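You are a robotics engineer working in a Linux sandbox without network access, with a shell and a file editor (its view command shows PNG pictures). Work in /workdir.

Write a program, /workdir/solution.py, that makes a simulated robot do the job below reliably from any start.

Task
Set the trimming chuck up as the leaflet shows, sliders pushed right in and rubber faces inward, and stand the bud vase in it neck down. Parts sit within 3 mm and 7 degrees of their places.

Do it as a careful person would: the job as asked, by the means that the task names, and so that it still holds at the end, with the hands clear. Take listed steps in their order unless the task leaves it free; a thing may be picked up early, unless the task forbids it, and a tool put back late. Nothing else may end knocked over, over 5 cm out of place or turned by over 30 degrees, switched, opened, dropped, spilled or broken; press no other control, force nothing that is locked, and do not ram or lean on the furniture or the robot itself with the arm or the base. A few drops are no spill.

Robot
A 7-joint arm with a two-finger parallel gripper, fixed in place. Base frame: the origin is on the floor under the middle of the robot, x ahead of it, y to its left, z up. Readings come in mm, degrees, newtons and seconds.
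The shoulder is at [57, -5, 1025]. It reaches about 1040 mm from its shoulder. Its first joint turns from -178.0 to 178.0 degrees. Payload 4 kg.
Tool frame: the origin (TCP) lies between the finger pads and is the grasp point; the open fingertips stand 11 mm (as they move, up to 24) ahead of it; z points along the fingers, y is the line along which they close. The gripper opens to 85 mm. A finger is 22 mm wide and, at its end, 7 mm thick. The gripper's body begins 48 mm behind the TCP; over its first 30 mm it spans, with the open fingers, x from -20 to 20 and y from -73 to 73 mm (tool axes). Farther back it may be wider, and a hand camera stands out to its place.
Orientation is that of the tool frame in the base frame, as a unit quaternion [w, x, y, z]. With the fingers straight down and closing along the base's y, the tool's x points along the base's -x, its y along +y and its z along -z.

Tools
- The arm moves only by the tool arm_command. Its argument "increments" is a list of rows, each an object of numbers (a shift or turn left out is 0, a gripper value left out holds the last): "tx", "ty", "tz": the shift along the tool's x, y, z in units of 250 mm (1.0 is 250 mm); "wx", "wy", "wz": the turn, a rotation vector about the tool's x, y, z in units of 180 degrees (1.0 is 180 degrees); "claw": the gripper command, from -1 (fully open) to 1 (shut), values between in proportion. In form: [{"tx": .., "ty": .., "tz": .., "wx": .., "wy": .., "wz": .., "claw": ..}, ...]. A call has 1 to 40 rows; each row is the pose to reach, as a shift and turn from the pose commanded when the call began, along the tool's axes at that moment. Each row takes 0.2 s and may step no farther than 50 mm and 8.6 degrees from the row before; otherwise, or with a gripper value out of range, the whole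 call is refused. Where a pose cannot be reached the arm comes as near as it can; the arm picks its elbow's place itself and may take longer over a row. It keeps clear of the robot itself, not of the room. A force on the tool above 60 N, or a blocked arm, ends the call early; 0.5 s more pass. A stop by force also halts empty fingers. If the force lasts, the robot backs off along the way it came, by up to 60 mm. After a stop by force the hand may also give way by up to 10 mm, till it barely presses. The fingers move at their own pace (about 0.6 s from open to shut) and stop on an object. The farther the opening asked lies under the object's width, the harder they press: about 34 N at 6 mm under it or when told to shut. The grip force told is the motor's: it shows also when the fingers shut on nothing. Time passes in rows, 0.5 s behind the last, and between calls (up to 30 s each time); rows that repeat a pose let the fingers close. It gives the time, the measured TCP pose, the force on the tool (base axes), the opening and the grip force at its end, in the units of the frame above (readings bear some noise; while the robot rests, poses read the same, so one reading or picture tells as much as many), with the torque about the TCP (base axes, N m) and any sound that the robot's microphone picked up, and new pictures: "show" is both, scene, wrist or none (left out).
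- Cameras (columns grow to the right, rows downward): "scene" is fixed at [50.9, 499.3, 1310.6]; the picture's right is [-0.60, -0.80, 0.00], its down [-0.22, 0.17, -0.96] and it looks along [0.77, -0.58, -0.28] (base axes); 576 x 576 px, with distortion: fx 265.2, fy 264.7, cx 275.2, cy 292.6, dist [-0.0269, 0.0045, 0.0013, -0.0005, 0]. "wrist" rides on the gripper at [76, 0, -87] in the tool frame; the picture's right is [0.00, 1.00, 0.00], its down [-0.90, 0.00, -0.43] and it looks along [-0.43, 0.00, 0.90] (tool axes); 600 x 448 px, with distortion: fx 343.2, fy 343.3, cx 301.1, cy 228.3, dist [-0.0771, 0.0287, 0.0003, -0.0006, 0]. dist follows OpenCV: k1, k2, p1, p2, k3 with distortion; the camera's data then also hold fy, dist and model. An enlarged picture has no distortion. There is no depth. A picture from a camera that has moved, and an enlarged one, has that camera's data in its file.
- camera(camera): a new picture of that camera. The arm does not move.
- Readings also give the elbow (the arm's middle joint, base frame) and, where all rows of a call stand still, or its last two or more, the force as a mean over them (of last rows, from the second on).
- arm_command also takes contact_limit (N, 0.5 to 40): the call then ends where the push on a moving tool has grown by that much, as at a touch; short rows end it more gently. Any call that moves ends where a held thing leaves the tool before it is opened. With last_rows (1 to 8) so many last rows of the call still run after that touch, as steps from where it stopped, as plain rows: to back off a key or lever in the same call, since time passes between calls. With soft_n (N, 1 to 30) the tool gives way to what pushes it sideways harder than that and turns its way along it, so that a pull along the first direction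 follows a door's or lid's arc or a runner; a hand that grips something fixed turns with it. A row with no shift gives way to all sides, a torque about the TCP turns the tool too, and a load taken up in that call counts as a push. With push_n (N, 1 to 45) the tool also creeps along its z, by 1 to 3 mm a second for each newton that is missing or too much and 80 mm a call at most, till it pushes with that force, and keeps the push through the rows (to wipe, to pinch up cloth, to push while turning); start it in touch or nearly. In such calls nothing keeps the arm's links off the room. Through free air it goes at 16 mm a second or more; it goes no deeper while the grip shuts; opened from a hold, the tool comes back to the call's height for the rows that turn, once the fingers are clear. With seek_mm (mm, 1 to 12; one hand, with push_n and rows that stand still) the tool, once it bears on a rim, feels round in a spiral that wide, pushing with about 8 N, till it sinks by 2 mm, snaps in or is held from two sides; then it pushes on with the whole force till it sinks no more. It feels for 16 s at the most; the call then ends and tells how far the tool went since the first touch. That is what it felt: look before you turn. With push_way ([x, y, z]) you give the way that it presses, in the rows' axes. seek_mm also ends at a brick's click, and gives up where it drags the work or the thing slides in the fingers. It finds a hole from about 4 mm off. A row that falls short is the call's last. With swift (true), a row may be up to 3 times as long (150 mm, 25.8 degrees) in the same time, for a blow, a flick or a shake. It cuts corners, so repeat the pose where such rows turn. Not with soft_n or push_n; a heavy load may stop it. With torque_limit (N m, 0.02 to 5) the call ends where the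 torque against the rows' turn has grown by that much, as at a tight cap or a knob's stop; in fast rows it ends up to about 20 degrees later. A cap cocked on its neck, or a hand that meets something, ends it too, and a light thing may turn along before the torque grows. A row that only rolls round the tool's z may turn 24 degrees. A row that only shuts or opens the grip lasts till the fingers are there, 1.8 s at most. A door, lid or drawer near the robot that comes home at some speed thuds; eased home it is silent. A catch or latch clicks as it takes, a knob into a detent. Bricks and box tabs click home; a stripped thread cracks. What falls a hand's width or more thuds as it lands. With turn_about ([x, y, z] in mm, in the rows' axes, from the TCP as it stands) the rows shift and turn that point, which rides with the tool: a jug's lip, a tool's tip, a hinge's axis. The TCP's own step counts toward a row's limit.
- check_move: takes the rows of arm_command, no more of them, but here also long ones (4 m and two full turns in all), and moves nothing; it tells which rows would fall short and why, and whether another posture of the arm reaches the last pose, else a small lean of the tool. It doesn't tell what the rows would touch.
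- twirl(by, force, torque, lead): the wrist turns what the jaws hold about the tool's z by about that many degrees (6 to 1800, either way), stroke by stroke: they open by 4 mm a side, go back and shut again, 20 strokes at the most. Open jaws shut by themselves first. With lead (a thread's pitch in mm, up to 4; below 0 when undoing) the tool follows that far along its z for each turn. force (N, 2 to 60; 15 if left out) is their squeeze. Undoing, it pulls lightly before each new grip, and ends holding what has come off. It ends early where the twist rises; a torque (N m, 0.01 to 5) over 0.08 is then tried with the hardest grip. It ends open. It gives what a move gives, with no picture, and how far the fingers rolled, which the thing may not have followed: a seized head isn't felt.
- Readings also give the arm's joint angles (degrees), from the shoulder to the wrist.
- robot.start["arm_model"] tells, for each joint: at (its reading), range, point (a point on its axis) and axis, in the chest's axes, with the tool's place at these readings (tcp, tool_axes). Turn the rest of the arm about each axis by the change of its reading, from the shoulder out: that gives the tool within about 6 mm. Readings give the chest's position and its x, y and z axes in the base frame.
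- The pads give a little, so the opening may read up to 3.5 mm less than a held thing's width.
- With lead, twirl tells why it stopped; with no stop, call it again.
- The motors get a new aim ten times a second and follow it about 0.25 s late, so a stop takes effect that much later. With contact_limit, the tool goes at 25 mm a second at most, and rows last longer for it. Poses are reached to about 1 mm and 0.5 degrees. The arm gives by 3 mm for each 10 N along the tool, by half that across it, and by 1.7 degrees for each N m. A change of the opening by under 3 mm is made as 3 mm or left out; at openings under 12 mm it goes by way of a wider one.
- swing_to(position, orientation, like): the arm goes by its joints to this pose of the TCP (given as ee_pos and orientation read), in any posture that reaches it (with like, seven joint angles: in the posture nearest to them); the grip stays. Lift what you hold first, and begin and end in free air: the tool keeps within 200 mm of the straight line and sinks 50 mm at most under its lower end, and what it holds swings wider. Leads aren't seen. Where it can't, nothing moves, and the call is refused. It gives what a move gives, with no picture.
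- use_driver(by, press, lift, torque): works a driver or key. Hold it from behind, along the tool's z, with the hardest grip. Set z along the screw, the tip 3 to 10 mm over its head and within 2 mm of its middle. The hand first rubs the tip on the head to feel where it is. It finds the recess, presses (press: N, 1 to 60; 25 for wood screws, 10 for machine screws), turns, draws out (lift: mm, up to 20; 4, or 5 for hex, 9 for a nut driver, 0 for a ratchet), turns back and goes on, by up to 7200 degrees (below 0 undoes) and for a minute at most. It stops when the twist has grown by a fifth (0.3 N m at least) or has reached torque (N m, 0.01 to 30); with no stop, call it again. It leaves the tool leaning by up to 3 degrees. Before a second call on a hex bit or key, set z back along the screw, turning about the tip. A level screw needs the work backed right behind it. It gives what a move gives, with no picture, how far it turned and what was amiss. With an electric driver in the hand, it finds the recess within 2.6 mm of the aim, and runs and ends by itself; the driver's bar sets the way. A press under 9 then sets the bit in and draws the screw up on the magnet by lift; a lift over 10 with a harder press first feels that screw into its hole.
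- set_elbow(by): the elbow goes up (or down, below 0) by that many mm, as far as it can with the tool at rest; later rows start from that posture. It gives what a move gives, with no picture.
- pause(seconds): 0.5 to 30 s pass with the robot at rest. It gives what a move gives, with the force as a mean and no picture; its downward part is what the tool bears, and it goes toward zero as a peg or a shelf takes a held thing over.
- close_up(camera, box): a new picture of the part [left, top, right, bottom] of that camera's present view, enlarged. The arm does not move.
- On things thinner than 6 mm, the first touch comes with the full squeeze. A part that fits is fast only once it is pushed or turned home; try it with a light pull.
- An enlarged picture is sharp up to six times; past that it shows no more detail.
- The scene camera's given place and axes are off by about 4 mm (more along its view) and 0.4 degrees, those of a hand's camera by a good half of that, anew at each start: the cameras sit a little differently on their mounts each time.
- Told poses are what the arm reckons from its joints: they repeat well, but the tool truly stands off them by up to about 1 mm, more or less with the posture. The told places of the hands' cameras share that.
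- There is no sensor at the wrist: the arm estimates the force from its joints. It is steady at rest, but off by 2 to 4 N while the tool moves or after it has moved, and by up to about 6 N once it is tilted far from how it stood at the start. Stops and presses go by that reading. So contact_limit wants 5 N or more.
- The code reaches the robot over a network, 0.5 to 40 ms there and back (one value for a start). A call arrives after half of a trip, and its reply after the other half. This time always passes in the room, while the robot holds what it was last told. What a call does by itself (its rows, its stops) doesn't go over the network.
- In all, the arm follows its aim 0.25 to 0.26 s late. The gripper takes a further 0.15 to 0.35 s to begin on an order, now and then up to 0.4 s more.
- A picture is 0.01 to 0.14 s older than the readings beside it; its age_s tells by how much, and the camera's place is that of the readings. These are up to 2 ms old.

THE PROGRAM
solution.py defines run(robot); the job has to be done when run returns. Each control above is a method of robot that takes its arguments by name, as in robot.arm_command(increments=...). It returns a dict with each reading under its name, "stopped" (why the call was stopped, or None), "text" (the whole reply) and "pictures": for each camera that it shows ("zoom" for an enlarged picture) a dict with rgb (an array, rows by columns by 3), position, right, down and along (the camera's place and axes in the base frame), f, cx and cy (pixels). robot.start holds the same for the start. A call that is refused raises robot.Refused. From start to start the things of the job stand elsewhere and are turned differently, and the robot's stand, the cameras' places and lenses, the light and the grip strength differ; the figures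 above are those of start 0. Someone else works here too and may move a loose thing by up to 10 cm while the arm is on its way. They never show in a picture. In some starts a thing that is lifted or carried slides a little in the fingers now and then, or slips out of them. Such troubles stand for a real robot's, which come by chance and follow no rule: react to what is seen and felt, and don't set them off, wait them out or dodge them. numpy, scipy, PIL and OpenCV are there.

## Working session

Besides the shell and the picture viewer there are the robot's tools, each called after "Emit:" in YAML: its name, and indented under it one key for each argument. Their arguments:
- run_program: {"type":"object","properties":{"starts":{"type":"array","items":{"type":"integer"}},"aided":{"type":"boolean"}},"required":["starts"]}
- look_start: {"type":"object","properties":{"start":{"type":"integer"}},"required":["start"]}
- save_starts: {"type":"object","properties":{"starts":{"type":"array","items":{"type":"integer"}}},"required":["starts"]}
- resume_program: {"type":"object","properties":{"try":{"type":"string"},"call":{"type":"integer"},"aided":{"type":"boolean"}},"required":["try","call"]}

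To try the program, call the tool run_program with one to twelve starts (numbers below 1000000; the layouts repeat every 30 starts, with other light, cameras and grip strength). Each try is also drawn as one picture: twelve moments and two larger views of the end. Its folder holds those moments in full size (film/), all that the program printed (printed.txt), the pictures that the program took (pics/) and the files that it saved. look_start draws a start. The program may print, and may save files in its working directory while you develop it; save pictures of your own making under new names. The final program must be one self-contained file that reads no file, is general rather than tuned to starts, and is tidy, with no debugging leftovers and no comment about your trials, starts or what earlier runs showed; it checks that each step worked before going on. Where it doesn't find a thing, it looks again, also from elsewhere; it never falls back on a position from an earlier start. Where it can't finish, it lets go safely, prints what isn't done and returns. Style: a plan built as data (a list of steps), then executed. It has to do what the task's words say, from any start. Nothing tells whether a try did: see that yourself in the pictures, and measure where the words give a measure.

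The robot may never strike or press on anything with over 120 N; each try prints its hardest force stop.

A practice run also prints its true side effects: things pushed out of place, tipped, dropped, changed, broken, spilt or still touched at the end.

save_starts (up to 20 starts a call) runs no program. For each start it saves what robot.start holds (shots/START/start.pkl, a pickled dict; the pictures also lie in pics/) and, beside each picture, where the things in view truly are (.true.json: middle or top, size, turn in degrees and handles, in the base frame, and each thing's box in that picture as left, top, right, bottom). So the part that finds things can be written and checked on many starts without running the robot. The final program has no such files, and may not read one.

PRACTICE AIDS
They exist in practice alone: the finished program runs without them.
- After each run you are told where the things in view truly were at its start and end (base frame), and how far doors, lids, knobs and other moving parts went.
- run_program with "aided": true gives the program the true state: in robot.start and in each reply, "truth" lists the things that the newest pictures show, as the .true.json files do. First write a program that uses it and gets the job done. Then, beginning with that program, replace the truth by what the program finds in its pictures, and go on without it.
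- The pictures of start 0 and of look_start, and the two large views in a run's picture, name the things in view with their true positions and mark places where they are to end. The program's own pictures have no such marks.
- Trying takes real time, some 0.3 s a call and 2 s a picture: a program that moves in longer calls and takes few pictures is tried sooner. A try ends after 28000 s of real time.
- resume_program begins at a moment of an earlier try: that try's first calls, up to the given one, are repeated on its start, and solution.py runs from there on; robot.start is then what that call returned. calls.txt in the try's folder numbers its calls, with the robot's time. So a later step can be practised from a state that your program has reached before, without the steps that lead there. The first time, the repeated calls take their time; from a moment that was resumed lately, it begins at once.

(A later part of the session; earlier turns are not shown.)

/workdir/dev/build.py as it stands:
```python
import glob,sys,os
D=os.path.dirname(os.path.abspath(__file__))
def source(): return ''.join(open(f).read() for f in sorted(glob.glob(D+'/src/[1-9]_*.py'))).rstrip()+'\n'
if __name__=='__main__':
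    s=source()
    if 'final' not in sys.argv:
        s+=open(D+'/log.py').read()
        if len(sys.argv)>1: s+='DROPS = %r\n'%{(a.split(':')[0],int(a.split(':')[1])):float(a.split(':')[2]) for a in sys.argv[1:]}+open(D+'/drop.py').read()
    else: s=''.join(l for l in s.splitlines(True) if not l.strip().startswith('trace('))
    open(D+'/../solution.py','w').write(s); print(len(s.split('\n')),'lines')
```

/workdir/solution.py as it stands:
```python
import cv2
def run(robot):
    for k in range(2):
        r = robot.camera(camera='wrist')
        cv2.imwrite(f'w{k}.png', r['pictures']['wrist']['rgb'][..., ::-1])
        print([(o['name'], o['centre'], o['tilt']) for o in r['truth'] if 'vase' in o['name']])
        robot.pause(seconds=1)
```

Emit:
resume_program:
  try: "036_start147"
  call: 207
  aided: true

```text
start 147: the program ran to its end; ended at 277 s after 4 calls; force stops 0; side effects: none; picture: runs/038_start147/film.png
truly, at the start (base frame, mm): chuck plate middle [732.0, 107.0, 753.0], turned -91.0 degrees; chuck slider middle [554.0, 171.0, 758.0], turned -50.0 degrees; square rod middle [532.0, -4.0, 781.0], turned -84.0 degrees; chuck jaw middle [561.0, 284.0, 754.0], turned -179.0 degrees; chuck slider middle [634.0, 264.0, 758.0], turned -71.0 degrees; square rod middle [535.0, -40.0, 781.0], turned -84.0 degrees; chuck jaw middle [627.0, 366.0, 754.0], turned 128.0 degrees; chuck slider middle [698.0, 312.0, 758.0], turned 11.0 degrees; square rod middle [539.0, -76.0, 781.0], turned -84.0 degrees; chuck jaw middle [760.0, 353.0, 754.0], turned -29.0 degrees; upturned bud vase middle [755.0, -88.0, 793.0], turned 24.0 degrees; rod block middle [535.0, -40.0, 752.0], turned -84.0 degrees; bisque collar middle [705.0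, -115.0, 755.0], turned -65.0 degrees
truly, at the end (base frame, mm): chuck plate middle [732.0, 107.0, 753.0], turned -91.0 degrees; chuck slider middle [761.0, 155.0, 770.0], turned 59.0 degrees; square rod middle [759.0, 59.0, 803.0], turned -61.0 degrees; chuck jaw middle [686.0, 108.0, 836.0], turned 179.0 degrees; chuck slider middle [676.0, 108.0, 770.0], turned 179.0 degrees; square rod middle [677.0, 108.0, 803.0], turned -1.0 degrees; chuck jaw middle [757.0, 147.0, 836.0], turned 59.0 degrees; chuck slider middle [760.0, 58.0, 770.0], turned -61.0 degrees; square rod middle [761.0, 154.0, 803.0], turned -31.0 degrees; chuck jaw middle [754.0, 68.0, 835.0], turned -61.0 degrees; upturned bud vase middle [755.0, -88.0, 793.0], turned 24.0 degrees; bisque collar middle [705.0, -115.0, 755.0], turned -65.0 degrees; torn screen middle [750.0, -270.0, 760.0], turned -90.0 degrees; leaflet middle [975.0, 31.0, 873.0], turned -87.0 degrees; rod block middle [535.0, -40.0, 752.0], turned -84.0 degrees; red thumb nut middle [660.0, -365.0, 876.0], turned -90.0 degrees
[('upturned bud vase', [755.0, -88.0, 793.0], 0)]
[('upturned bud vase', [755.0, -88.0, 793.0], 0)]
```

```bash
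cd /workdir; python3 dev/build.py final; cat dev/src/1_frames.py dev/src/2_shapes.py
```

```text
1779 lines
"""Sets up the trimming chuck (sliders, rods, jaws) and stands the bud vase in it, neck down.

Lengths are in mm and angles in degrees. A pose is a 4 x 4 matrix, in the base frame unless said.
The wrist camera finds the parts by fitting their shapes to its pictures; PLAN, at the end of the
file, lists the steps.
"""
from dataclasses import dataclass
from functools import cached_property, lru_cache
from itertools import permutations, product
from typing import Callable, NamedTuple

import cv2
import numpy as np
from numpy.linalg import inv, norm
from scipy import ndimage
from scipy.spatial import ConvexHull
from scipy.spatial.transform import Rotation


class Trouble(Exception):
    """A step did not go as it should."""


# ---------------------------------------------------------------------------------------- poses

def frame(rotation=np.eye(3), origin=(0, 0, 0)):
    pose = np.eye(4)
    pose[:3, :3], pose[:3, 3] = rotation, origin
    return pose


def shift(x=0.0, y=0.0, z=0.0):
    return frame(origin=(x, y, z))


def spin(vector):
    return frame(cv2.Rodrigues(np.radians(np.asarray(vector, float)))[0])


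def turn(x=0.0, y=0.0, z=0.0):
    return spin((x, y, z))


def twist(six):
    return shift(*six[:3]) @ spin(six[3:6])


def rotvec(pose):
    return Rotation.from_matrix(pose[:3, :3]).as_rotvec(degrees=True)


def apply(pose, points):
    return np.asarray(points, float) @ pose[:3, :3].T + pose[:3, 3]


def wrap(angle):
    return (angle + 180) % 360 - 180


def heading(vector):
    return np.degrees(np.arctan2(vector[1], vector[0]))


def apart(a, b):
    """The distance and the angle between two poses."""
    return norm(a[:3, 3] - b[:3, 3]), norm(rotvec(inv(a) @ b))


# --------------------------------------------------------------------------------------- shapes

def box(x0, x1, y0, y1, z0, z1):
    return np.array(list(product((x0, x1), (y0, y1), (z0, z1))), float)


def rectangle(a, b, x=0.0):
    return [(x + a, b), (x - a, b), (x - a, -b), (x + a, -b)]


def arc(radius, angles):
    return [(radius * np.cos(a), radius * np.sin(a)) for a in np.radians(angles)]


def prism(corners, z0, z1):
    return np.array([(x, y, z) for x, y in corners for z in (z0, z1)], float)


def chain(corners, z, trim=0.0):
    """The edges from corner to corner at one height, each shortened at both ends."""
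    points = np.array([(x, y, z) for x, y in corners], float)
    ways = [(b - a) / norm(b - a) for a, b in zip(points, points[1:])]
    return [(a + trim * way, b - trim * way) for a, b, way in zip(points, points[1:], ways)]


def ring(corners, z, trim=0.0):
    return chain(corners + corners[:1], z, trim)


def posts(corners, z0, z1):
    return [((x, y, z0), (x, y, z1)) for x, y in corners]


def half_spaces(corners):
    return np.unique(ConvexHull(corners).equations.round(6), axis=0)


def yaws(count):
    return [turn(z=360 * k / count) for k in range(count)]


class Shape:
    """A rigid thing: convex pieces with their colours, and the edges that a picture shows of it.

    likes: turns after which it looks the same; rests: turns in which it can lie on a flat top;
    holds: (closing direction about z, width there, point between the pads, bites beyond it).
    """

    def __init__(self, name, pieces, edges, solids=None, likes=None, rests=(), holds=(), spacing=1.5):
        self.name, self.pieces, self.holds = name, pieces, holds
        self.solids = [half_spaces(s) for s in solids or [corners for corners, _ in pieces]]
        self.corners = np.vstack([corners for corners, _ in pieces])
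        self.middle = (self.corners.min(0) + self.corners.max(0)) / 2
        self.radius = norm(self.corners - self.middle, axis=1).max()
        self.colour = pieces[0][1]
        self.likes = [shift(*self.middle) @ like @ shift(*-self.middle) for like in likes or [np.eye(4)]]
        self.rests = [self.laid(rest) for rest in [np.eye(4), *rests]]
        points, tangents = [], []
        for a, b in np.array(edges, float):
            count = max(1, round(norm(b - a) / spacing))
            points += [a + (b - a) * (0.08 + 0.84 * (k + 0.5) / count) for k in range(count)]
            tangents += [(b - a) / norm(b - a)] * count
        self.points, self.tangents = np.array(points), np.array(tangents)

    def laid(self, rotation):
        """The pose with this turn in which the thing lies on the plane z = 0, over the origin."""
        pose = rotation @ shift(*-self.middle)
        return shift(z=-apply(pose, self.corners)[:, 2].min()) @ pose

    def outline(self, eye):
        """Points on the edges that may show from eye, and the edges' directions there."""
        return self.points, self.tangents


class Round(Shape):
    """A thing turned about z, given by convex sections of (radius, height) and the rims that show as edges."""

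    def __init__(self, name, sections, rims, colour, **rest):
        bodies = [np.array([(x, y, z) for r, z in section for x, y in arc(r, np.arange(0, 360, 15))]) for section in sections]
        edges = [edge for r, z in rims for edge in ring(arc(r, np.arange(0, 360, 6)), z)]
        super().__init__(name, [(body, colour) for body in bodies], edges, [body * (0.96, 0.96, 1) for body in bodies], **rest)
        radii, heights = np.array([point for section in sections for point in section], float).T
        self.heights = np.arange(0.5, heights[-1] - 0.5, 0.05)
        self.radii = ndimage.gaussian_filter1d(np.interp(self.heights, heights, radii), 16, mode='nearest')

    def outline(self, eye):
        slope = np.gradient(self.radii, self.heights)
        cosine = (self.radii - slope * (self.heights - eye[2])) / max(norm(eye[:2]), 1e-6)
        seen = abs(cosine) < 1
        points, tangents = [self.points], [self.tangents]
        for side in (1, -1):
            angle = np.radians(heading(eye)) + side * np.arccos(cosine[seen])
            outward = np.c_[np.cos(angle), np.sin(angle)]
            rim = np.c_[outward * self.radii[seen, None], self.heights[seen]]
            spaced = np.flatnonzero(np.diff(np.cumsum(norm(np.diff(rim, axis=0), axis=1)) // 2))
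            along = np.cross(np.c_[outward, -slope[seen]], rim - eye)[spaced]
            points.append(rim[spaced])
            tangents.append(along / norm(along, axis=1, keepdims=True))
        return np.vstack(points), np.vstack(tangents)


PLATE_RADIUS, PLATE_TOP, HUB_TOP, SLOT_FLOOR = 115.0, 25.25, 27.0, 12.2
SLOT_MOUTH, SLOT_HOME = 98.0, 56.0            # a slider's distance from the plate's middle
ROD_FOOT, JAW_FOOT, JAW_HOLE = 28.2, 82.2, 8.0
BLOCK_HOLES = [shift(x, 0, 6) for x in (-36, 0, 36)]


def make_plate():
    hub = arc(40 / np.cos(np.pi / 6), np.arange(30, 390, 60))
    rim = arc(114.45, np.linspace(9, 111, 35))
    edges, solids = ring(hub, HUB_TOP), [prism(hub, 0, HUB_TOP)]
    slot = chain(rim, PLATE_TOP) + chain(arc(114.7, np.linspace(-7, 7, 6)), 12.5)
    walls = [prism(rim[::3] + [rim[-1], (113, 15.8), (9.1, 15.8), (-42.8, 105.8)], 0, 25)]
    for side in (1, -1):
        for x0, y0, x1, y1, z in ((40, 11.1, 73, 11.1, 26.5), (40, 18.6, 78, 18.6, 26.8), (78, 15.1, 78, 18.6, 26.8),
                                  (78, 15.8, 113, 15.8, 25), (78, 15.8, 113, 15.8, 12.8)):
            slot += chain([(x0, side * y0), (x1, side * y1)], z)
        walls.append(box(40, 73, side * 11.1, side * 18.6, 22, 26.6))
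    for third in yaws(3):
        edges += [apply(third, edge) for edge in slot]
        solids += [apply(third, wall) for wall in walls]
    pieces = [prism(arc(PLATE_RADIUS, np.arange(0, 360, 10)), 0, PLATE_TOP), prism(hub, 0, HUB_TOP)]
    pieces += [apply(third, box(40, 78, -18.6, 18.6, 0, HUB_TOP)) for third in yaws(3)]
    return Shape('plate', [(piece, 'grey') for piece in pieces], edges, solids, likes=yaws(3), spacing=3.0)


def make_slider():
    edges = (ring(rectangle(15.2, 9.2), 36, 1.5) + ring(rectangle(16, 15), 5, 3) + ring(rectangle(16, 15), 0, 3)
             + ring(rectangle(6.9, 6.9), 36) + ring(rectangle(5.3, 5.3), 34.5) + posts(rectangle(15.6, 9.6), 7, 34))
    foot = box(-16, 16, -15, 15, 0, 5)
    solids = [foot, box(-15.4, 15.4, -9.4, 9.4, 0, 33.5)]
    for side in (1, -1):
        solids += [box(side * 6.3, side * 15.4, -9.4, 9.4, 0, 36), box(-15.4, 15.4, side * 6.3, side * 9.4, 0, 36)]
    return Shape('slider', [(box(-16, 16, -10, 10, 0, 36), 'blue'), (foot, 'blue')], edges, solids, likes=yaws(2),
                 rests=[turn(y=90), turn(x=99.2), turn(x=180)],
                 holds=[(0, 20, (0, 0, 26), (7, 3, -1)), (90, 32, (0, 0, 26), (7, 3, -1))])


def make_rod():
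    edges = posts(rectangle(5, 5), 2, 68)
    for half, z in ((4, 0), (5, 1), (5, 69), (4, 70)):
        edges += ring(rectangle(half, half), z)
    solid = np.vstack([box(-5, 5, -5, 5, 1, 69), box(-4, 4, -4, 4, 0, 70)])
    return Shape('rod', [(box(-5, 5, -5, 5, 0, 70), 'steel')], edges, [solid],
                 likes=[yaw @ end for end in (np.eye(4), turn(x=180)) for yaw in yaws(4)], rests=[turn(y=90)],
                 holds=[(0, 10, (0, 0, height), (10, 6, 2, -0.5, -3.5, -7.5)) for height in (56, 40, 72)])


def make_jaw():
    body = rectangle(16.75, 11, 2.25)
    rubber = np.vstack([box(-19, -14.5, -10.5, 10.5, 0, 20), [(-14.5, 10.5, 28), (-14.5, -10.5, 28)]])
    edges = (ring(rectangle(16.3, 10.55, 2.25), 27.65) + ring(body, 0) + posts(body, 1, 27)
             + ring(rectangle(6.9, 6.9, JAW_HOLE), 0) + posts([(-19, 10.5), (-19, -10.5)], 0, 20)
             + chain([(-19, 10.5), (-19, -10.5)], 0) + chain([(-19, 10.5), (-19, -10.5)], 20))
    pieces = [(prism(body, 0, 28), 'orange'), (rubber, 'dark')]
    return Shape('jaw', pieces, edges, [prism(body, 0, 27.5), rubber],
                 rests=[turn(x=90), turn(x=-90), turn(x=180), turn(y=90), turn(y=-90)],
                 holds=[(0, 22, (3, 0, 14), (7, 3, -1)), (90, 38, (0, 0, 14), (7, 3, -1))])


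def make_block():
    edges = ring(rectangle(57.5, 23), 24, 4) + ring(rectangle(57.5, 23), 0, 4)
    for hole in BLOCK_HOLES:
        edges += ring(rectangle(6.7, 6.7, hole[0, 3]), 24)
    return Shape('block', [(box(-57.5, 57.5, -23, 23, 0, 24), 'wood')], edges, likes=yaws(2), spacing=2.5)


def make_vase():
    lip, neck = [(13, 0), (14.5, 1.5), (14.5, 3), (12, 8)], [(12, 8), (11.5, 24)]
    belly = [(11.5, 24), (13.5, 30), (24, 47), (28, 55), (28, 97.5), (27.1, 100), (25.3, 103), (23.3, 106)]
    return Round('vase', [lip, neck, belly], [(10.8, 0), belly[-1]], 'pale', likes=yaws(24), rests=[turn(y=90), turn(x=180)],
                 holds=[(0, 56, (0, 0, 93), (6, 3)), (0, 56, (0, 0, 76), (12,)), (0, 25, (0, 0, 17), (12, 7))])


PLATE, SLIDER, ROD, JAW, BLOCK, VASE = make_plate(), make_slider(), make_rod(), make_jaw(), make_block(), make_vase()
JAW_SOCKET = Shape('jaw', JAW.pieces, ring(rectangle(6.9, 6.9, JAW_HOLE), 0))
SLIDER_HEAD = Shape('slider', [(box(-16, 16, -10, 10, 14, 36), 'blue')], ring(rectangle(16, 10), 36))    # over the slot


def seat(shape, slot):
    """Where a part belongs, in the plate's frame."""
    along = {SLIDER: shift(SLOT_HOME, 0, SLOT_FLOOR), ROD: shift(SLOT_HOME, 0, ROD_FOOT),
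             JAW: shift(SLOT_HOME - JAW_HOLE, 0, JAW_FOOT), VASE: shift(z=HUB_TOP)}
    return turn(z=120 * slot) @ along[shape]


def seated(shape, slot, pose):
    """Whether a part at this pose in the plate's frame is in its place, as closely as pictures tell."""
    goal = seat(shape, slot)
    return (norm(apply(pose, shape.middle) - apply(goal, shape.middle)) < (2.2 if shape is SLIDER else 4)
            and min(apart(pose @ like, goal)[1] for like in shape.likes) < 10)


def fingertip(gap):
    """How far the fingertips stand ahead of the TCP."""
    return min(24.0, 11 + 57.15 * (np.sqrt(1 - (gap / 114.3 - 0.096) ** 2) - 0.76))


def finger_boxes(gap):
    """Pads, backings and knuckles, in the tool frame."""
    tip, half = fingertip(gap), gap / 2
    return [box(-x, x, side * (half + y0), side * (half + y1), tip - z0, tip - z1) for side in (1, -1)
            for x, y0, y1, z0, z1 in ((11, 0, 7.5, 38, 0), (8, 7, 14, 38, 6), (15, 1, 31, 56, 33))]


def palm_boxes(gap):
    """Links, body, camera and wrist, in the tool frame."""
    wide = 54 + gap / 4
    return [box(-20, 20, -wide, wide, -100, -48), box(-45, 45, -48, 48, -330, -98), box(-52, -27, -20, 20, -120, -76),
            box(35, 102, -26, 26, -129, -76), box(35, 81, -50, 50, -167, -135)]


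@dataclass(eq=False)
class Thing:
    shape: Shape
    pose: np.ndarray

    @property
    def middle(self):
        return apply(self.pose, self.shape.middle)

    @property
    def summit(self):
        """The point of its surface over its middle."""
        planes = half_spaces(apply(self.pose, self.shape.corners))
        planes = planes[planes[:, 2] > 0.01]
        return self.middle + (0, 0, (-(planes[:, :3] @ self.middle + planes[:, 3]) / planes[:, 2]).min())

    @property
    def upright(self):
        return self.pose[2, 2] > 0.97
```

```bash
cd /workdir; cat dev/src/3_vision.py
```

```text
# --------------------------------------------------------------------------------------- vision

TABLE_COLOUR = np.array([135, 175, 135], np.float32)


def picture_pose(picture):
    axes = np.column_stack([picture['right'], picture['down'], picture['along']])
    return frame(Rotation.from_matrix(axes).as_matrix(), picture['position'])


def hidden(eye, points, solids):
    """Which points lie behind one of the convex solids, as seen from eye."""
    result = np.zeros(len(points), bool)
    for planes in solids:
        start, rate = planes[:, :3] @ eye + planes[:, 3] + 0.25, (points - eye) @ planes[:, :3].T
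        crossing = -start / np.where(rate == 0, 1e-12, rate)
        enters, leaves = np.where(rate < 0, crossing, 0).max(1), np.where(rate >= 0, crossing, 1).min(1)
        result |= np.maximum(enters, 0) < np.minimum(leaves, 1)
    return result


def fill(image, pixels, value):
    """Paints the convex hull of some points."""
    cv2.fillConvexPoly(image, cv2.convexHull(np.clip(pixels * 16, -1e5, 1e5).round().astype(np.int32)), value, shift=4)


def disc(radius):
    return cv2.getStructuringElement(cv2.MORPH_ELLIPSE, (2 * round(radius) + 1,) * 2)


class Camera:
    """What is known of the wrist camera: its told mount, the error of that, and its colour cast."""

    def __init__(self, mount):
        self.mount, self.offset, self.gain = mount, np.eye(4), np.ones(3, np.float32)

    def balance(self, views):
        """Takes the green table top as the measure of colour and brightness."""
        pixels = np.vstack([view.rgb[::4, ::4].reshape(-1, 3) for view in views])
        hue, saturation, value = cv2.cvtColor(pixels[None], cv2.COLOR_RGB2HSV)[0].T
        green = pixels[(hue > 70) & (hue < 170) & (saturation > 0.1) & (value > 60)]
        if len(green) < 500:
            raise Trouble('the table is not in sight')
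        self.gain = TABLE_COLOUR / np.median(green, axis=0)


class View:
    """One wrist picture, freed of distortion, with the hand's pose and opening at that time."""

    def __init__(self, picture, tool, gap, camera):
        self.focal = np.array([picture['f'], picture.get('fy', picture['f'])], float)
        self.centre = np.array([picture['cx'], picture['cy']], float)
        rgb = np.ascontiguousarray(picture['rgb'])
        if 'dist' in picture:
            lens = np.vstack([np.c_[np.diag(self.focal), self.centre], (0, 0, 1)])
            rgb = cv2.undistort(rgb, lens, np.array(picture['dist'], float))
        self.rgb = cv2.GaussianBlur(rgb.astype(np.float32), (0, 0), 0.7)
        self.size = np.array(rgb.shape[1::-1])
        self.told, self.tool, self.gap, self.camera = picture_pose(picture), tool, gap, camera

    @property
    def pose(self):
        return self.told @ self.camera.offset

    def project(self, points):
        """The pixels of points, and how many mm a pixel spans there."""
        pose = self.pose
        seen = (points - pose[:3, 3]) @ pose[:3, :3]
        depth = np.maximum(seen[:, 2], 1.0)
        return seen[:, :2] / depth[:, None] * self.focal + self.centre, depth / self.focal[0]

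    def shows(self, points):
        """Which of the points lie within the picture."""
        pixels, _ = self.project(points)
        return ((pixels > 4) & (pixels < self.size - 5)).all(1)

    def onto(self, plane):
        """The homography from a plane, given by two axes and its origin, to the picture."""
        return np.vstack([np.c_[np.diag(self.focal), self.centre], (0, 0, 1)]) @ (inv(self.pose) @ plane)[:3]

    def compare(self, earlier, height):
        """Steel has no colour of its own: marks what differs from an earlier view from here, if there is one."""
        other = next((view for view in earlier if np.less(apart(view.pose, self.pose), (25, 3)).all()), None)
        if other is not None:
            plane = shift(z=height)[:, (0, 1, 3)]
            before = cv2.warpPerspective(other.rgb, self.onto(plane) @ inv(other.onto(plane)), tuple(self.size),
                                         borderMode=cv2.BORDER_REPLICATE)
            before *= np.median(((self.rgb + 1) / (before + 1))[self.open], axis=0)
            beyond = np.maximum(cv2.erode(before, disc(1)) - self.rgb, self.rgb - cv2.dilate(before, disc(1)))
            changed = ((beyond - 0.08 * before) * self.camera.gain).max(2) > 5
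            self.masks['steel'] = changed & ~(self.masks['blue'] | self.masks['orange'] | self.masks['wood'])

    @cached_property
    def masks(self):
        rgb = cv2.GaussianBlur(self.rgb, (0, 0), 0.7) * self.camera.gain
        hue, saturation, value = cv2.split(cv2.cvtColor(rgb, cv2.COLOR_RGB2HSV))
        red, green, blue = cv2.split(rgb)
        glare = self.rgb[..., 0] > 245      # red is cut off there, which makes things look greener
        table = (green - np.maximum(red, blue) > 0.115 * green) & (saturation < 0.6) & (value > 40)
        return {'green': table,
                'blue': (hue > 195) & (hue < 245) & (saturation > np.where(value > 150, 0.24, 0.45)) & (value > 35),
                'orange': (hue > 8) & (hue < np.where(glare & (saturation > 0.6), 55, 39)) & (saturation > 0.42) & (value > 60),
                'wood': (hue > 39) & (hue < np.where(glare, 90, 68)) & (saturation > 0.22) & (saturation < 0.66) & (value > 70),
                'pale': (hue > 52) & (hue < 115) & (saturation > 0.06) & (saturation < 0.36) & (value > 60) & ~table,
                'dark': value < 62}

    @cached_property
    def hand(self):
        return [half_spaces(corners) for corners in finger_boxes(self.gap) + palm_boxes(self.gap)[:1]]

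    @cached_property
    def open(self):
        """The pixels that the hand leaves free."""
        free = np.ones(self.rgb.shape[:2], np.uint8)
        for corners in finger_boxes(self.gap) + palm_boxes(self.gap)[:1]:
            fill(free, self.project(apply(self.tool, corners))[0], 0)
        return cv2.erode(free, disc(3)) > 0

    def cover(self, things):
        """The pixels that these things take up."""
        image = np.zeros(self.rgb.shape[:2], np.uint8)
        for thing in things:
            for corners, _ in thing.shape.pieces:
                fill(image, self.project(apply(thing.pose, corners))[0], 1)
        return image

    def visible(self, shape, pose, others):
        """The edge points of a shape that this picture can show, and the edges' directions there."""
        eye = self.pose[:3, 3]
        points, tangents = shape.outline(apply(inv(pose), eye))
        keep = np.flatnonzero(self.shows(apply(pose, points)))
        for place, solids in [(pose, shape.solids), (self.tool, self.hand)] + [(o.pose, o.shape.solids) for o in others]:
            into = inv(place)
            keep = keep[~hidden(apply(into, eye), apply(into @ pose, points[keep]), solids)]
        return points[keep], tangents[keep]

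    def straight_edges(self):
        """The longest straight edges in the picture, each as the two rays through its ends."""
        found = cv2.createLineSegmentDetector().detect(self.rgb.mean(2).clip(0, 255).astype(np.uint8))[0]
        ends = np.zeros((0, 2, 2)) if found is None else found.reshape(-1, 2, 2)
        ends = ends[np.argsort(-norm(ends[:, 1] - ends[:, 0], axis=1))[:30]]
        return np.dstack([(ends - self.centre) / self.focal, np.ones((len(ends), 2))]) @ self.pose[:3, :3].T

    def edges_near(self, points, tangents, reach):
        """For each point the best edge within reach mm: its pixel, its normal and its strength."""
        pixels, scale = self.project(points)
        along = self.project(points + 0.5 * tangents)[0] - pixels
        along /= np.maximum(norm(along, axis=1, keepdims=True), 1e-9)
        normal = along[:, ::-1] * (1, -1)
        span = int(np.clip(round(reach / np.median(scale)), 2, 30))
        steps = np.arange(-span - 1, span + 1.01, 0.5)
        profile = 0
        for side in range(-2, 3):
            line = ((pixels + side * along)[:, None] + normal[:, None] * steps[:, None]).astype(np.float32)
            profile = profile + cv2.remap(self.rgb, line, None, cv2.INTER_CUBIC, borderMode=cv2.BORDER_REPLICATE) / 5
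        slope, steps = norm(profile[:, 2:] - profile[:, :-2], axis=2), steps[1:-1]
        peak = (slope[:, 1:-1] >= slope[:, :-2]) & (slope[:, 1:-1] > slope[:, 2:])
        merit = peak * np.minimum(slope[:, 1:-1], 30) * np.exp(-0.5 * (steps[1:-1] / span) ** 2)
        best = merit.argmax(1) + 1
        before, top, after = (slope[np.arange(len(best)), best + k] for k in (-1, 0, 1))
        offset = steps[best] + np.clip(0.25 * (before - after) / np.minimum(before - 2 * top + after, -1e-6), -0.5, 0.5)
        return pixels + normal * offset[:, None], normal, top * (merit.max(1) > 0)


def sightings(views, shape, pose, others):
    """At how many of a shape's visible edge points the pictures do show an edge, and how many there are."""
    hits, count = 0, 0
    for view in views:
        points, tangents = view.visible(shape, pose, others)
        if len(points):
            points = apply(pose, points)
            found, _, strength = view.edges_near(points, tangents @ pose[:3, :3].T, 0.8)
            pixels, scale = view.project(points)
            hits += (np.clip((strength - 2) / 5, 0, 1) * (norm(found - pixels, axis=1) < np.maximum(1, 0.6 / scale))).sum()
            count += len(points)
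    return hits, count


def support(views, shape, pose, others=()):
    """The share of a shape's visible outline that the pictures bear out."""
    hits, count = sightings(views, shape, pose, others)
    return hits / max(count, 15)


def align(views, shape, placed, spread, reaches, others=()):
    """Finds the numbers x for which the shape at placed(x, view's index) best meets the edges seen.

    spread tells how far from zero each number is likely to be; reaches are the search widths, in mm.
    """
    spread = np.asarray(spread, float)
    x = np.zeros(len(spread))
    for reach in reaches:
        matches = []
        for k, view in enumerate(views):
            pose = placed(x, k)
            points, tangents = view.visible(shape, pose, others)
            if len(points):
                found, normal, strength = view.edges_near(apply(pose, points), tangents @ pose[:3, :3].T, reach)
                scale, sure = view.project(apply(pose, points))[1], strength > 4
                weight = scale / np.maximum(0.5, scale)
                matches.append((k, points[sure], found[sure], (normal * weight[:, None])[sure], weight[sure], scale[sure]))
        if not matches:
            break

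        def misses(x):
            return np.concatenate([((views[k].project(apply(placed(x, k), points))[0] - found) * normal).sum(1)
                                   for k, points, found, normal, _, _ in matches])

        tolerance = np.concatenate([weight * np.maximum(0.5, reach / 4 / scale) for *_, weight, scale in matches])
        for _ in range(2):
            miss = misses(x)
            slopes = np.column_stack([(misses(x + nudge) - miss) / 1e-3 for nudge in 1e-3 * np.eye(len(x))])
            step = np.zeros(len(x))
            for _ in range(4):
                trust = 1 / (1 + ((miss + slopes @ step) / tolerance) ** 2)
                step = -np.linalg.solve(slopes.T @ (slopes * trust[:, None]) + np.diag(spread ** -2.0),
                                        slopes.T @ (trust * miss) + x / spread ** 2)
            x = x + step
    return x


ON_TOP = (20, 20, 0.01, 0.01, 0.01, 20)        # the spread of a thing that stands on a known level
ANYHOW = (20,) * 6


def refine(views, thing, reaches, others=(), spread=ON_TOP, pivot=None):
    """The thing as fitted to the edges seen; it may shift along and turn about the pivot's axes."""
    pivot = shift(*thing.middle) if pivot is None else pivot
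    rest = inv(pivot) @ thing.pose
    x = align(views, thing.shape, lambda x, _: pivot @ twist(x) @ rest, spread, reaches, others)
    return Thing(thing.shape, pivot @ twist(x) @ rest)


def overlap(views, thing, ignored=None):
    """How well the thing's silhouette agrees with the patches of its colours, from 0 to 1."""
    shared, joint = 0, 0
    pieces = [(apply(thing.pose, corners), colour) for corners, colour in thing.shape.pieces]
    for k, view in enumerate(views):
        eye = view.pose[:3, 3]
        drawn = [(*view.project(corners), colour) for corners, colour in
                 sorted(pieces, key=lambda piece: -norm(piece[0].mean(0) - eye))]
        pixels, band = np.vstack([pixels for pixels, _, _ in drawn]), max(2.0, 5 / drawn[0][1][0])
        low = np.clip(pixels.min(0) - band, 0, view.size).astype(int)
        high = np.clip(pixels.max(0) + band + 1, 0, view.size).astype(int)
        if (high - low).min() < 4:
            continue
        window = np.s_[low[1]:high[1], low[0]:high[0]]
        labels = np.zeros((high - low)[::-1], np.uint8)
        for pixels, _, colour in drawn:
            fill(labels, pixels - low, 1 if colour == thing.shape.colour else 2)
        free = view.open[window] if ignored is None else view.open[window] & ~ignored[k][window]
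        own = view.masks[thing.shape.colour][window]
        near = cv2.dilate(labels, np.ones((2 * int(band) + 1,) * 2, np.uint8)) > 0
        shared += np.count_nonzero(free & np.where(labels == 1, own, (labels == 2) & view.masks['dark'][window]))
        joint += np.count_nonzero(free & ((labels > 0) | (own & near)))
    return shared / max(joint, 200)
```

```bash
cd /workdir; cat dev/src/4_finders.py dev/src/5_reach.py
```

```text
# -------------------------------------------------------------------------------------- finding

CELL, GRID_CORNER, GRID_SIZE = 2.5, np.array([50.0, -600.0]), (440, 580)      # a raster seen from above
CELL_PLACES = GRID_CORNER + CELL * np.stack(np.meshgrid(*map(np.arange, GRID_SIZE)), -1)
LEAFLET_SLOPE = 2.0


def cells(points):
    return (np.asarray(points)[..., :2] - GRID_CORNER) / CELL


def peak_place(merit):
    return CELL_PLACES[np.unravel_index(merit.argmax(), merit.shape)]


def from_above(views, masks, height, slope=(0, 0)):
    """For each cell of a plane: the share of the views in which it is masked, and their count."""
    total, seen = np.zeros(GRID_SIZE[::-1], np.float32), np.zeros(GRID_SIZE[::-1], np.float32)
    plane = np.array([(CELL, 0, GRID_CORNER[0]), (0, CELL, GRID_CORNER[1]), (*slope, height), (0, 0, 1)])
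    for view, mask in zip(views, masks):
        for layer, image in ((total, mask & view.open), (seen, view.open)):
            layer += cv2.warpPerspective(image.astype(np.float32), view.onto(plane), GRID_SIZE,
                                         flags=cv2.INTER_LINEAR | cv2.WARP_INVERSE_MAP)
    return total / np.maximum(seen, 0.5), seen


def colour_from_above(views, colour, height):
    return from_above(views, [view.masks[colour] for view in views], height)[0]


def ring_mean(image, inner, outer):
    span = np.arange(-int(outer / CELL), int(outer / CELL) + 1) * CELL
    radius = np.hypot(*np.meshgrid(span, span))
    kernel = ((radius >= inner) & (radius <= outer)).astype(np.float32)
    return cv2.filter2D(image, -1, kernel / kernel.sum(), borderType=cv2.BORDER_CONSTANT)


def find_plate(views, levels):
    """The plate, a disc with a dark hub, on a table at about one of the levels; None if it isn't seen."""
    best = (0, None)
    for level in levels:
        green, dark = (colour_from_above(views, colour, level + HUB_TOP) for colour in ('green', 'dark'))
        likeness = (np.minimum(ring_mean(green, 120, 136), 0.7) * 2 - 2 * ring_mean(green * (1 - dark), 45, 110)
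                    + ring_mean(dark, 0, 38) - ring_mean(dark, 48, 110))
        if likeness.max() > best[0]:
            best = likeness.max(), shift(*peak_place(likeness), level)
    if best[0] < 1:
        return None
    spread = (20, 20, 20 if len(levels) > 1 else 0.01, 0.01, 0.01, 20)
    fits = [refine(views, Thing(PLATE, best[1] @ turn(z=yaw)), (9, 5, 3), spread=spread) for yaw in range(0, 120, 15)]
    plate = refine(views, max(fits, key=lambda fit: support(views, PLATE, fit.pose)), (3, 2), spread=spread)
    return plate if support(views, PLATE, plate.pose) > 0.3 else None


def calibrate(views, plate):
    """Corrects the camera's mount from views of the plate from several sides; returns the plate."""
    def placed(x, k):
        eye = views[k].pose
        return (eye @ inv(twist(x[4:10])) @ shift(*x[10 + 3 * k:13 + 3 * k]) @ inv(eye)
                @ plate.pose @ shift(*x[:3]) @ turn(z=x[3]))

    x = align(views, PLATE, placed, [20] * 4 + [1.5] * 3 + [0.2] * 3 + [0.3] * 3 * len(views), (6, 4, 2, 1.5, 1))
    views[0].camera.offset = views[0].camera.offset @ twist(x[4:10])
    return Thing(PLATE, plate.pose @ shift(*x[:3]) @ turn(z=x[3]))


def table_top(views, plate):
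    """The cells in which bare table is seen, and those of the whole top with what stands on it."""
    share, seen = from_above(views, [view.masks['green'] for view in views], plate.pose[2, 3])
    bare = cv2.morphologyEx((share * seen > 0.6).astype(np.uint8), cv2.MORPH_OPEN, disc(4))
    top = bare.copy()
    fill(top, cells(apply(plate.pose, PLATE.corners)), 1)
    labels, _ = ndimage.label(top)
    top = (labels == labels[tuple(cells(plate.middle).astype(int)[::-1])]).astype(np.uint8)
    top = ndimage.binary_fill_holes(cv2.morphologyEx(top, cv2.MORPH_CLOSE, disc(40 / CELL)))
    return (bare > 0) & top, top


def climb(views, thing, ignored, rest=None):
    """Shifts and turns a thing till its silhouette agrees best; one that lies in a rest keeps to it."""
    best = overlap(views, thing, ignored), thing
    axes, pivot = (range(6), shift(*thing.shape.middle)) if rest is None else ((0, 1, 5), inv(rest))
    for size, axis, sign in product((4, 4, 2, 1), axes, (1, -1)):
        move = pivot @ twist(sign * size * np.diag((1, 1, 1, 2.5, 2.5, 2.5))[axis]) @ inv(pivot)
        for _ in range(4):
            moved = Thing(thing.shape, best[1].pose @ move)
            score = overlap(views, moved, ignored)
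            if score <= best[0]:
                break
            best = score, moved
    return best


def facing(views, point):
    """The views that have the point in free sight."""
    chosen = []
    for view in views:
        pixel = view.project(point[None])[0][0].round().astype(int)
        if (pixel > 5).all() and (pixel < view.size - 5).all() and view.open[pixel[1], pixel[0]]:
            chosen.append(view)
    return chosen


def screens(views, others):
    """For each view, the pixels taken up by things that may hide or mimic the one sought."""
    return [view.cover([other for other in others if other.shape not in (PLATE, BLOCK)]) > 0 for view in views]


def likeness(views, thing, others, ignored=None):
    """How well the pictures bear out that the thing is there, from 0 to 1; a rod is told by its edges alone."""
    edges = support(views, thing.shape, thing.pose, others)
    return edges if thing.shape is ROD else (edges + 2 * overlap(views, thing, ignored or screens(views, others))) / 3


def best_fit(views, guesses, others, ignored, spread):
    """Of scored guesses, the one that fits best once refined, with its new score."""
    best = 0, None
    for score, thing in guesses:
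        if score > max(score for score, _ in guesses) - 0.12:
            thing = refine(views, thing, (3, 1.5), others, spread)
            best = max(best, (likeness(views, thing, others, ignored), thing), key=lambda pair: pair[0])
    return best


def at_rest(views, shape, spot, rest, others):
    """The best pose of a shape that lies flat in this rest, at about the spot; with its score."""
    ignored = screens(views, others)
    things = [Thing(shape, shift(*spot) @ yaw @ rest) for yaw in yaws(1 if shape is VASE and rest is shape.rests[0] else 24)]
    scores = np.array([overlap(views, thing, ignored) for thing in things])
    peaks = np.flatnonzero((scores >= np.roll(scores, 1)) & (scores >= np.roll(scores, -1)) & (scores > 0.1))
    guesses = [climb(views, things[k], ignored, rest) for k in sorted(peaks, key=lambda k: -scores[k])[:4]]
    return best_fit(views, guesses, others, ignored, (20, 20, 5, 0.01, 0.01, 20) if shape is VASE else ON_TOP)


def anyhow(views, shape, spot, others):
    """The best pose of a shape that leans or lies in any way with its middle at about the spot; with its score."""
    ignored, into = screens(views, others), shift(*-shape.middle)
    things = [Thing(shape, frame(turned, spot) @ into) for turned in Rotation.random(250, random_state=0).as_matrix()]
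    things.sort(key=lambda thing: -overlap(views, thing, ignored))
    guesses = [climb(views, thing, ignored) for thing in things[:5]]
    centred = max(guesses, key=lambda pair: pair[0])[1].pose @ inv(into)
    turns = Rotation.create_group('O').as_matrix() if shape in (SLIDER, JAW) else [np.eye(3), turn(x=180)[:3, :3]]
    guesses = [climb(views, Thing(shape, centred @ frame(turned) @ into), ignored) for turned in turns]
    return best_fit(views, guesses, others, ignored, ANYHOW)


def spots(views, shape, heights, region, others, count):
    """The places over the region where the shape's colour gathers, the likeliest first."""
    masks = [view.masks[shape.colour] & ~screen for view, screen in zip(views, screens(views, others))]
    blur = max(0.3 * np.ptp(shape.corners, axis=0).min(), 6) / CELL
    shares = (from_above(views, masks, height)[0] for height in heights)
    merits = np.array([cv2.GaussianBlur(share, (0, 0), blur) - ring_mean(share, shape.radius + 5, shape.radius + 20)
                       for share in shares])
    merit = merits.max(0)
    peaks = np.argwhere((merit == ndimage.maximum_filter(merit, int(30 / CELL))) & (merit > 0.2) & region)
    return [np.r_[CELL_PLACES[row, column], heights[merits[:, row, column].argmax()]]
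            for row, column in sorted(peaks, key=lambda peak: -merit[tuple(peak)])[:count]]


def distinct(scored, count, least):
    """The best of some scored things, each place once."""
    found = []
    for score, thing in sorted(scored, key=lambda pair: -pair[0]):
        if score > least and all(norm(thing.middle - other.middle) > 0.8 * thing.shape.radius for other in found):
            found.append(thing)
    return found[:count]


def right_way_up(views, thing, others):
    """A jaw looks much the same upside down: gives it so turned that its socket is where the pictures show it."""
    if thing.shape is not JAW:
        return thing
    flipped = Thing(JAW, thing.pose @ shift(z=28) @ turn(x=180))
    return max(thing, flipped, key=lambda jaw: np.dot(sightings(views, JAW_SOCKET, jaw.pose, others), (1, -0.27)))


def find_standing(views, shape, count, level, region, others):
    """Up to count things of a shape that stand on the table."""
    scored = [at_rest(facing(views, spot), shape, np.r_[spot[:2], level], shape.rests[0], others)
              for spot in spots(views, shape, [level + 0.7 * shape.corners[:, 2].max()], region, others, count + 3)]
    return [right_way_up(views, thing, others) for thing in distinct(scored, count, 0.73 if shape is SLIDER else 0.68)]


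def guess_fallen(views, shape, count, plate, region, others):
    """For each of some likely spots, the best first: how a fallen thing may lie there, and how freely."""
    views, level, found = [view for view in views if shape.colour in view.masks], plate.pose[2, 3], []
    low, high = (spots(views, shape, level + np.arange(*band, 8), region, others, count) for band in ((6, 54), (54, 130)))
    for spot in low + high:
        near = sorted(facing(views, spot), key=lambda view: view.project(spot[None])[1][0])[:6]
        out = norm(spot[:2] - plate.middle[:2])
        under = HUB_TOP if out < 40 else PLATE_TOP if out < PLATE_RADIUS else 0
        scored = [(*at_rest(near, shape, np.r_[spot[:2], level + under], rest, others), ON_TOP) for rest in shape.rests]
        scored.append((*anyhow(near, shape, spot, others), ANYHOW))
        trace('fallen', shape.name, spot, *[x for pair in scored for x in pair[:2] if x])
        best = max(score for score, _, _ in scored)
        found.append((best, [(thing, spread) for score, thing, spread in scored if score > max(0.3, best - 0.3)]))
    return [guesses for _, guesses in sorted(found, key=lambda pair: -pair[0]) if guesses]


def face_up(thing):
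    """A lying rod rolled so that a side faces up: its sides mirror the table, so pictures hardly tell."""
    lying = thing.shape is ROD and abs(thing.pose[2, 2]) < 0.95
    return Thing(ROD, thing.pose @ turn(z=heading(thing.pose[2, :2]))) if lying else thing


def rods_along_edges(views, spot, others):
    """Rods laid along the lines in space that straight edges of two views have in common, the likeliest first."""
    rods, sights = [], [(view.pose[:3, 3], view.straight_edges()) for view in views]
    for (eye, edges), (other_eye, other_edges) in permutations(sights, 2):
        for rays, normal in product(edges, np.cross(other_edges[:, 0], other_edges[:, 1])):
            ends = eye + rays * ((other_eye - eye) @ normal / (rays @ normal + 1e-12))[:, None]
            if 55 < norm(ends[1] - ends[0]) < 80 and norm(ends.mean(0) - spot) < 45:
                slant = np.degrees(np.arccos((ends[1, 2] - ends[0, 2]) / norm(ends[1] - ends[0])))
                line = shift(*ends.mean(0)) @ turn(z=heading(ends[1] - ends[0])) @ turn(y=slant)
                rods += [Thing(ROD, line @ shift(x, y, -35)) for x, y in rectangle(5, 5)]
    rods = [rod for rod in rods if not clashes(rod, others)]
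    return sorted(rods, key=lambda rod: -support(views, ROD, rod.pose, others))


def clashes(thing, others):
    """Whether the core of a thing lies inside one of the others."""
    core = apply(thing.pose, thing.shape.middle + 0.6 * (thing.shape.points - thing.shape.middle))
    return any(((apply(inv(other.pose), core) @ planes[:, :3].T + planes[:, 3]).max(1) < -0.5).any()
               for other in others for planes in other.shape.solids)


def belief(views, thing, others):
    """The likeness, less where the thing is out of sight, clashes with others, or lies on a pattern full of edges."""
    seen = np.mean([view.shows(apply(thing.pose, thing.shape.corners)) for view in views])
    pattern = max(0.0, support(views, thing.shape, thing.pose @ shift(2.5, 2.5, 2.5), others) - 0.5)
    return ((2 * likeness(views, thing, others) + likeness(views, thing, [])) / 3 * seen ** 0.5
            - pattern - 0.3 * clashes(thing, others))


def closest_fit(views, guesses, others):
    """The pose that fits close views best, sought round some guesses; to lie flat is likelier than to lean."""
    scored, dice = [], np.random.default_rng(0)

    def settle(guess, spread, reaches):
        fit = face_up(refine(views, face_up(guess), reaches, others, spread))
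        scored.append((belief(views, fit, others) - 0.05 * (spread is ANYHOW), fit, spread))
        scored.sort(key=lambda entry: -entry[0])

    for guess, spread in guesses:
        settle(guess, spread, (5, 3, 1.5, 1))
    if scored[0][1].shape is ROD:
        for rod in rods_along_edges(views, scored[0][1].middle, others)[:10]:
            settle(rod, ANYHOW, (3, 1.5, 1))
    for k in range(60):
        if scored[0][0] > 0.85 or scored[0][1].shape is ROD:
            break
        _, thing, spread = scored[dice.integers(min(len(scored), 4))]
        spread = ANYHOW if k % 3 == 2 else spread
        jolt = twist(dice.normal(size=6) * spread * (0.45, 0.45, 0.45, 0.8, 0.8, 0.8))
        settle(Thing(thing.shape, shift(*thing.middle) @ jolt @ shift(*-thing.middle) @ thing.pose), spread, (8, 5, 3, 1.5, 1))
    return scored[0][0], right_way_up(views, scored[0][1], others)


def leaflet_heights(views, level, top, known):
    """How high the leaflets rise: they stand at the edge of the free table and lean away from it."""
    heights = np.zeros(top.shape, np.float32)
    papers = [view.masks['pale'] & (cv2.dilate(view.cover(known), disc(3)) == 0) for view in views]
    pale = ((from_above(views, papers, level)[0] > 0.5) & ~top).astype(np.uint8)
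    pale = cv2.morphologyEx(cv2.morphologyEx(pale, cv2.MORPH_OPEN, disc(2)), cv2.MORPH_CLOSE, disc(8))
    columns, rows = np.meshgrid(*map(np.arange, GRID_SIZE))
    beside = cv2.dilate(top.astype(np.uint8), disc(6))
    for outline in cv2.findContours(pale, cv2.RETR_EXTERNAL, cv2.CHAIN_APPROX_SIMPLE)[0]:
        hull = cv2.convexHull(outline)
        if cv2.contourArea(hull) * CELL ** 2 < 5000:
            continue
        corners = cv2.approxPolyDP(hull, 2.0, True)[:, 0].astype(float)
        feet = []
        for a, b in zip(corners, np.roll(corners, -1, 0)):
            inward = (b - a)[::-1] * (1, -1) / norm(b - a)
            inward *= np.sign(inward @ (corners.mean(0) - a))
            away = (a + b) / 2 - cells(SHOULDER)
            touch = beside[tuple(np.linspace(a, b, 20).astype(int).T[::-1])].mean()
            feet.append((norm(b - a) * touch * max(0.0, inward @ away / norm(away)) ** 2, a, inward))
        merit, a, inward = max(feet, key=lambda foot: foot[0])
        if merit > 10:
            area = np.zeros(top.shape, np.uint8)
            fill(area, corners, 1)
            behind, along = (((columns - a[0]) * x + (rows - a[1]) * y) * CELL for x, y in (inward, inward[::-1] * (1, -1)))
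            sheet = from_above(views, papers, level + LEAFLET_SLOPE * behind[0, 0], LEAFLET_SLOPE * CELL * inward)[0] > 0.5
            span = along[(cv2.morphologyEx(area * sheet, cv2.MORPH_OPEN, disc(1)) > 0) & (behind < 60)]
            if len(span):
                inside = (along > span.min() - 4) & (along < span.max() + 4) & (behind > -4) & (behind < 200)
                heights = np.maximum(heights, inside * np.clip(12 + LEAFLET_SLOPE * behind, 0, 280))
    return heights.astype(np.float32)


def other_heights(views, close, level, top, known):
    """How high the things that are not part of the job may be: as far as no view sees past them."""
    clear = [view.masks['green'] | (cv2.dilate(view.cover(known), disc(3)) > 0) for view in views]
    clear += [view.masks['green'] for view in close]
    standing = np.zeros(top.shape, np.uint8)
    fill(standing, np.argwhere(top)[:, ::-1].astype(float), 1)
    heights = np.zeros(top.shape, np.float32)
    for height in range(5, 170, 10):
        share, seen = from_above([*views, *close], clear, level + height)
        standing &= (share * seen < 0.6) & (seen > 0.5)
        standing = cv2.morphologyEx(standing, cv2.MORPH_OPEN, disc(1 if height > 5 else 2))
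        heights[standing > 0] = height + 10
    return heights


# ---------------------------------------------------------------------------------------- reach

SHOULDER = np.array([60.0, 0.0, 1025.0])
UPPER_ARM, FOREARM, HAND_LENGTH, STRETCH = 420.8, 314.3, 309.5, 718.0
DOWN = turn(x=180)


def wrist_of(pose):
    """The wrist's place, seen from the shoulder."""
    return pose[:3, 3] - HAND_LENGTH * pose[:3, 2] - SHOULDER


def lean_and_yaw(pose):
    """Splits a hand pose into a lean off the vertical and a yaw that is within the last joint's range."""
    fingers = pose[:3, 2]
    axis = np.array([fingers[1], -fingers[0], 0.0])
    lean = axis / max(norm(axis), 1e-9) * np.degrees(np.arctan2(norm(axis), -fingers[2]))
    bearing = heading(wrist_of(pose))
    return lean, bearing + wrap(heading((spin(-lean) @ pose)[:3, 0]) - bearing)


def strain(pose):
    """How awkward a hand pose is for the arm with its elbow up; infinite where it cannot be taken."""
    wrist, fingers = wrist_of(pose), pose[:3, 2]
    span, level = norm(wrist), norm(wrist[:2])
    if span > STRETCH or level < 230 or fingers[2] > 0.05:
        return np.inf
    outward = np.r_[wrist[:2] / level, 0]
    slope = np.arctan2(wrist[2], level) - np.arccos((span ** 2 + FOREARM ** 2 - UPPER_ARM ** 2) / (2 * span * FOREARM))
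    forearm = np.cos(slope) * outward + (0, 0, np.sin(slope))
    under = np.sin(slope) * outward - (0, 0, np.cos(slope))
    bend = np.degrees(np.arccos(np.clip(forearm @ fingers, -1, 1)))
    roll = abs(lean_and_yaw(pose)[1] - heading(wrist))
    if not 14 < bend < 110 or fingers @ under < 0.05 or roll > 176:
        return np.inf
    return max(0, span - 700) / 25 + max(0, 28 - bend) / 12 + max(0, roll - 90) / 70


def within_reach(pose):
    """The pose, drawn level towards the shoulder as far as the arm's length demands."""
    wrist = wrist_of(pose)
    level = np.sqrt(max((STRETCH + 3) ** 2 - wrist[2] ** 2, 1.0))
    return shift(*wrist[:2] * min(0.0, level / norm(wrist[:2]) - 1)) @ pose


def at_height(pose, height):
    return shift(z=height - pose[2, 3]) @ pose


def between(a, b, step=40.0, angle_step=7.5):
    """The rows that lead from pose a straight to pose b."""
    (lean_a, yaw_a), (lean_b, yaw_b) = lean_and_yaw(a), lean_and_yaw(b)
    way, lean, yaw = b[:3, 3] - a[:3, 3], lean_b - lean_a, yaw_b - yaw_a
    count = int(np.ceil(max(1, norm(way) / step, (norm(lean) + abs(yaw)) / angle_step)))
    return [shift(*a[:3, 3] + u * way) @ spin(lean_a + u * lean) @ turn(z=yaw_a + u * yaw) @ DOWN
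            for u in np.arange(1, count + 1) / count]


def looking_at(point, distance, yaw, lean):
    """A hand pose whose camera sees the point ahead of the fingers; yaw and lean count from the arm's plane."""
    camera, sight = np.array([76.0, 0, -87]), np.array([-0.24, 0, 0.97])
    rotation = turn(z=heading(point - SHOULDER)) @ turn(y=-lean) @ turn(z=yaw) @ DOWN
    return shift(*point - apply(rotation, camera + distance * sight)) @ rotation
```

```bash
cd /workdir; ls runs/036_start147 runs/036_start147/film | head -50; cat dev/ev.py; grep -n "trace" solution.py; awk 'length>130' solution.py | wc -l; awk '{ if (length>m) m=length } END {print m}' solution.py; python3 -m pyflakes solution.py 2>&1 | head
```

```text
runs/036_start147:
calls.txt
cases.pkl
film
film.png
log.pkl
pics
printed.txt
solution.py
states.pkl
trace.txt

runs/036_start147/film:
00_0s.png
01_32s.png
02_51s.png
03_74s.png
04_93s.png
05_117s.png
06_143s.png
07_184s.png
08_216s.png
09_269s.png
10_322s.png
11_399s.png
from t import *
# final true errors of aided runs, relative to the plate
for d in sorted(sum((glob.glob('/workdir/runs/'+a+'*') for a in sys.argv[1:]),[]),key=lambda d:(d.split('_start')[0],int(d.split('start')[1]))):
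    T=[]
    with open(d+'/log.pkl','rb') as f:
        R=[]
        while True:
            try: R.append(pickle.load(f)[2].get('truth'))
            except EOFError: break
    for t in [t for t in R if t][::-1][:8]:
        for o in t:
            if o['name'] in NAMES and not any(q['name']==o['name'] and norm(np.subtract(q['centre'],o['centre']))<9 for q in T): T.append(o)
    pl=[o for o in T if o['name']=='chuck plate'][0]; P=shift(*pl['centre'][:2],740)@turn(z=pl['yaw']+30); out=[]; worst=0
    for s in (SLIDER,ROD,JAW,VASE):
        for k in range(1 if s is VASE else 3):
            g=P@seat(s,k); m=apply(g,s.middle); c=[o for o in T if NAMES[o['name']] is s]
            if not c: out.append('?'); continue
            o=min(c,key=lambda o:norm(o['centre']-m)); per={SLIDER:180,ROD:90,JAW:360,VASE:1e-9}[s]
            yaw=(o['yaw']-heading(g[:,0])+per/2)%per-per/2
            out.append('%s%.1f/%d%s'%(s.name[0],norm(o['centre']-m),o['tilt'],'y%.0f'%yaw if abs(yaw)>1.5 else ''))
    print(os.path.basename(d),len(R),*out,'| troubles',open(d+'/trace.txt').read().count('TROUBLE'))
5
134
python3.13: No module named pyflakes
```

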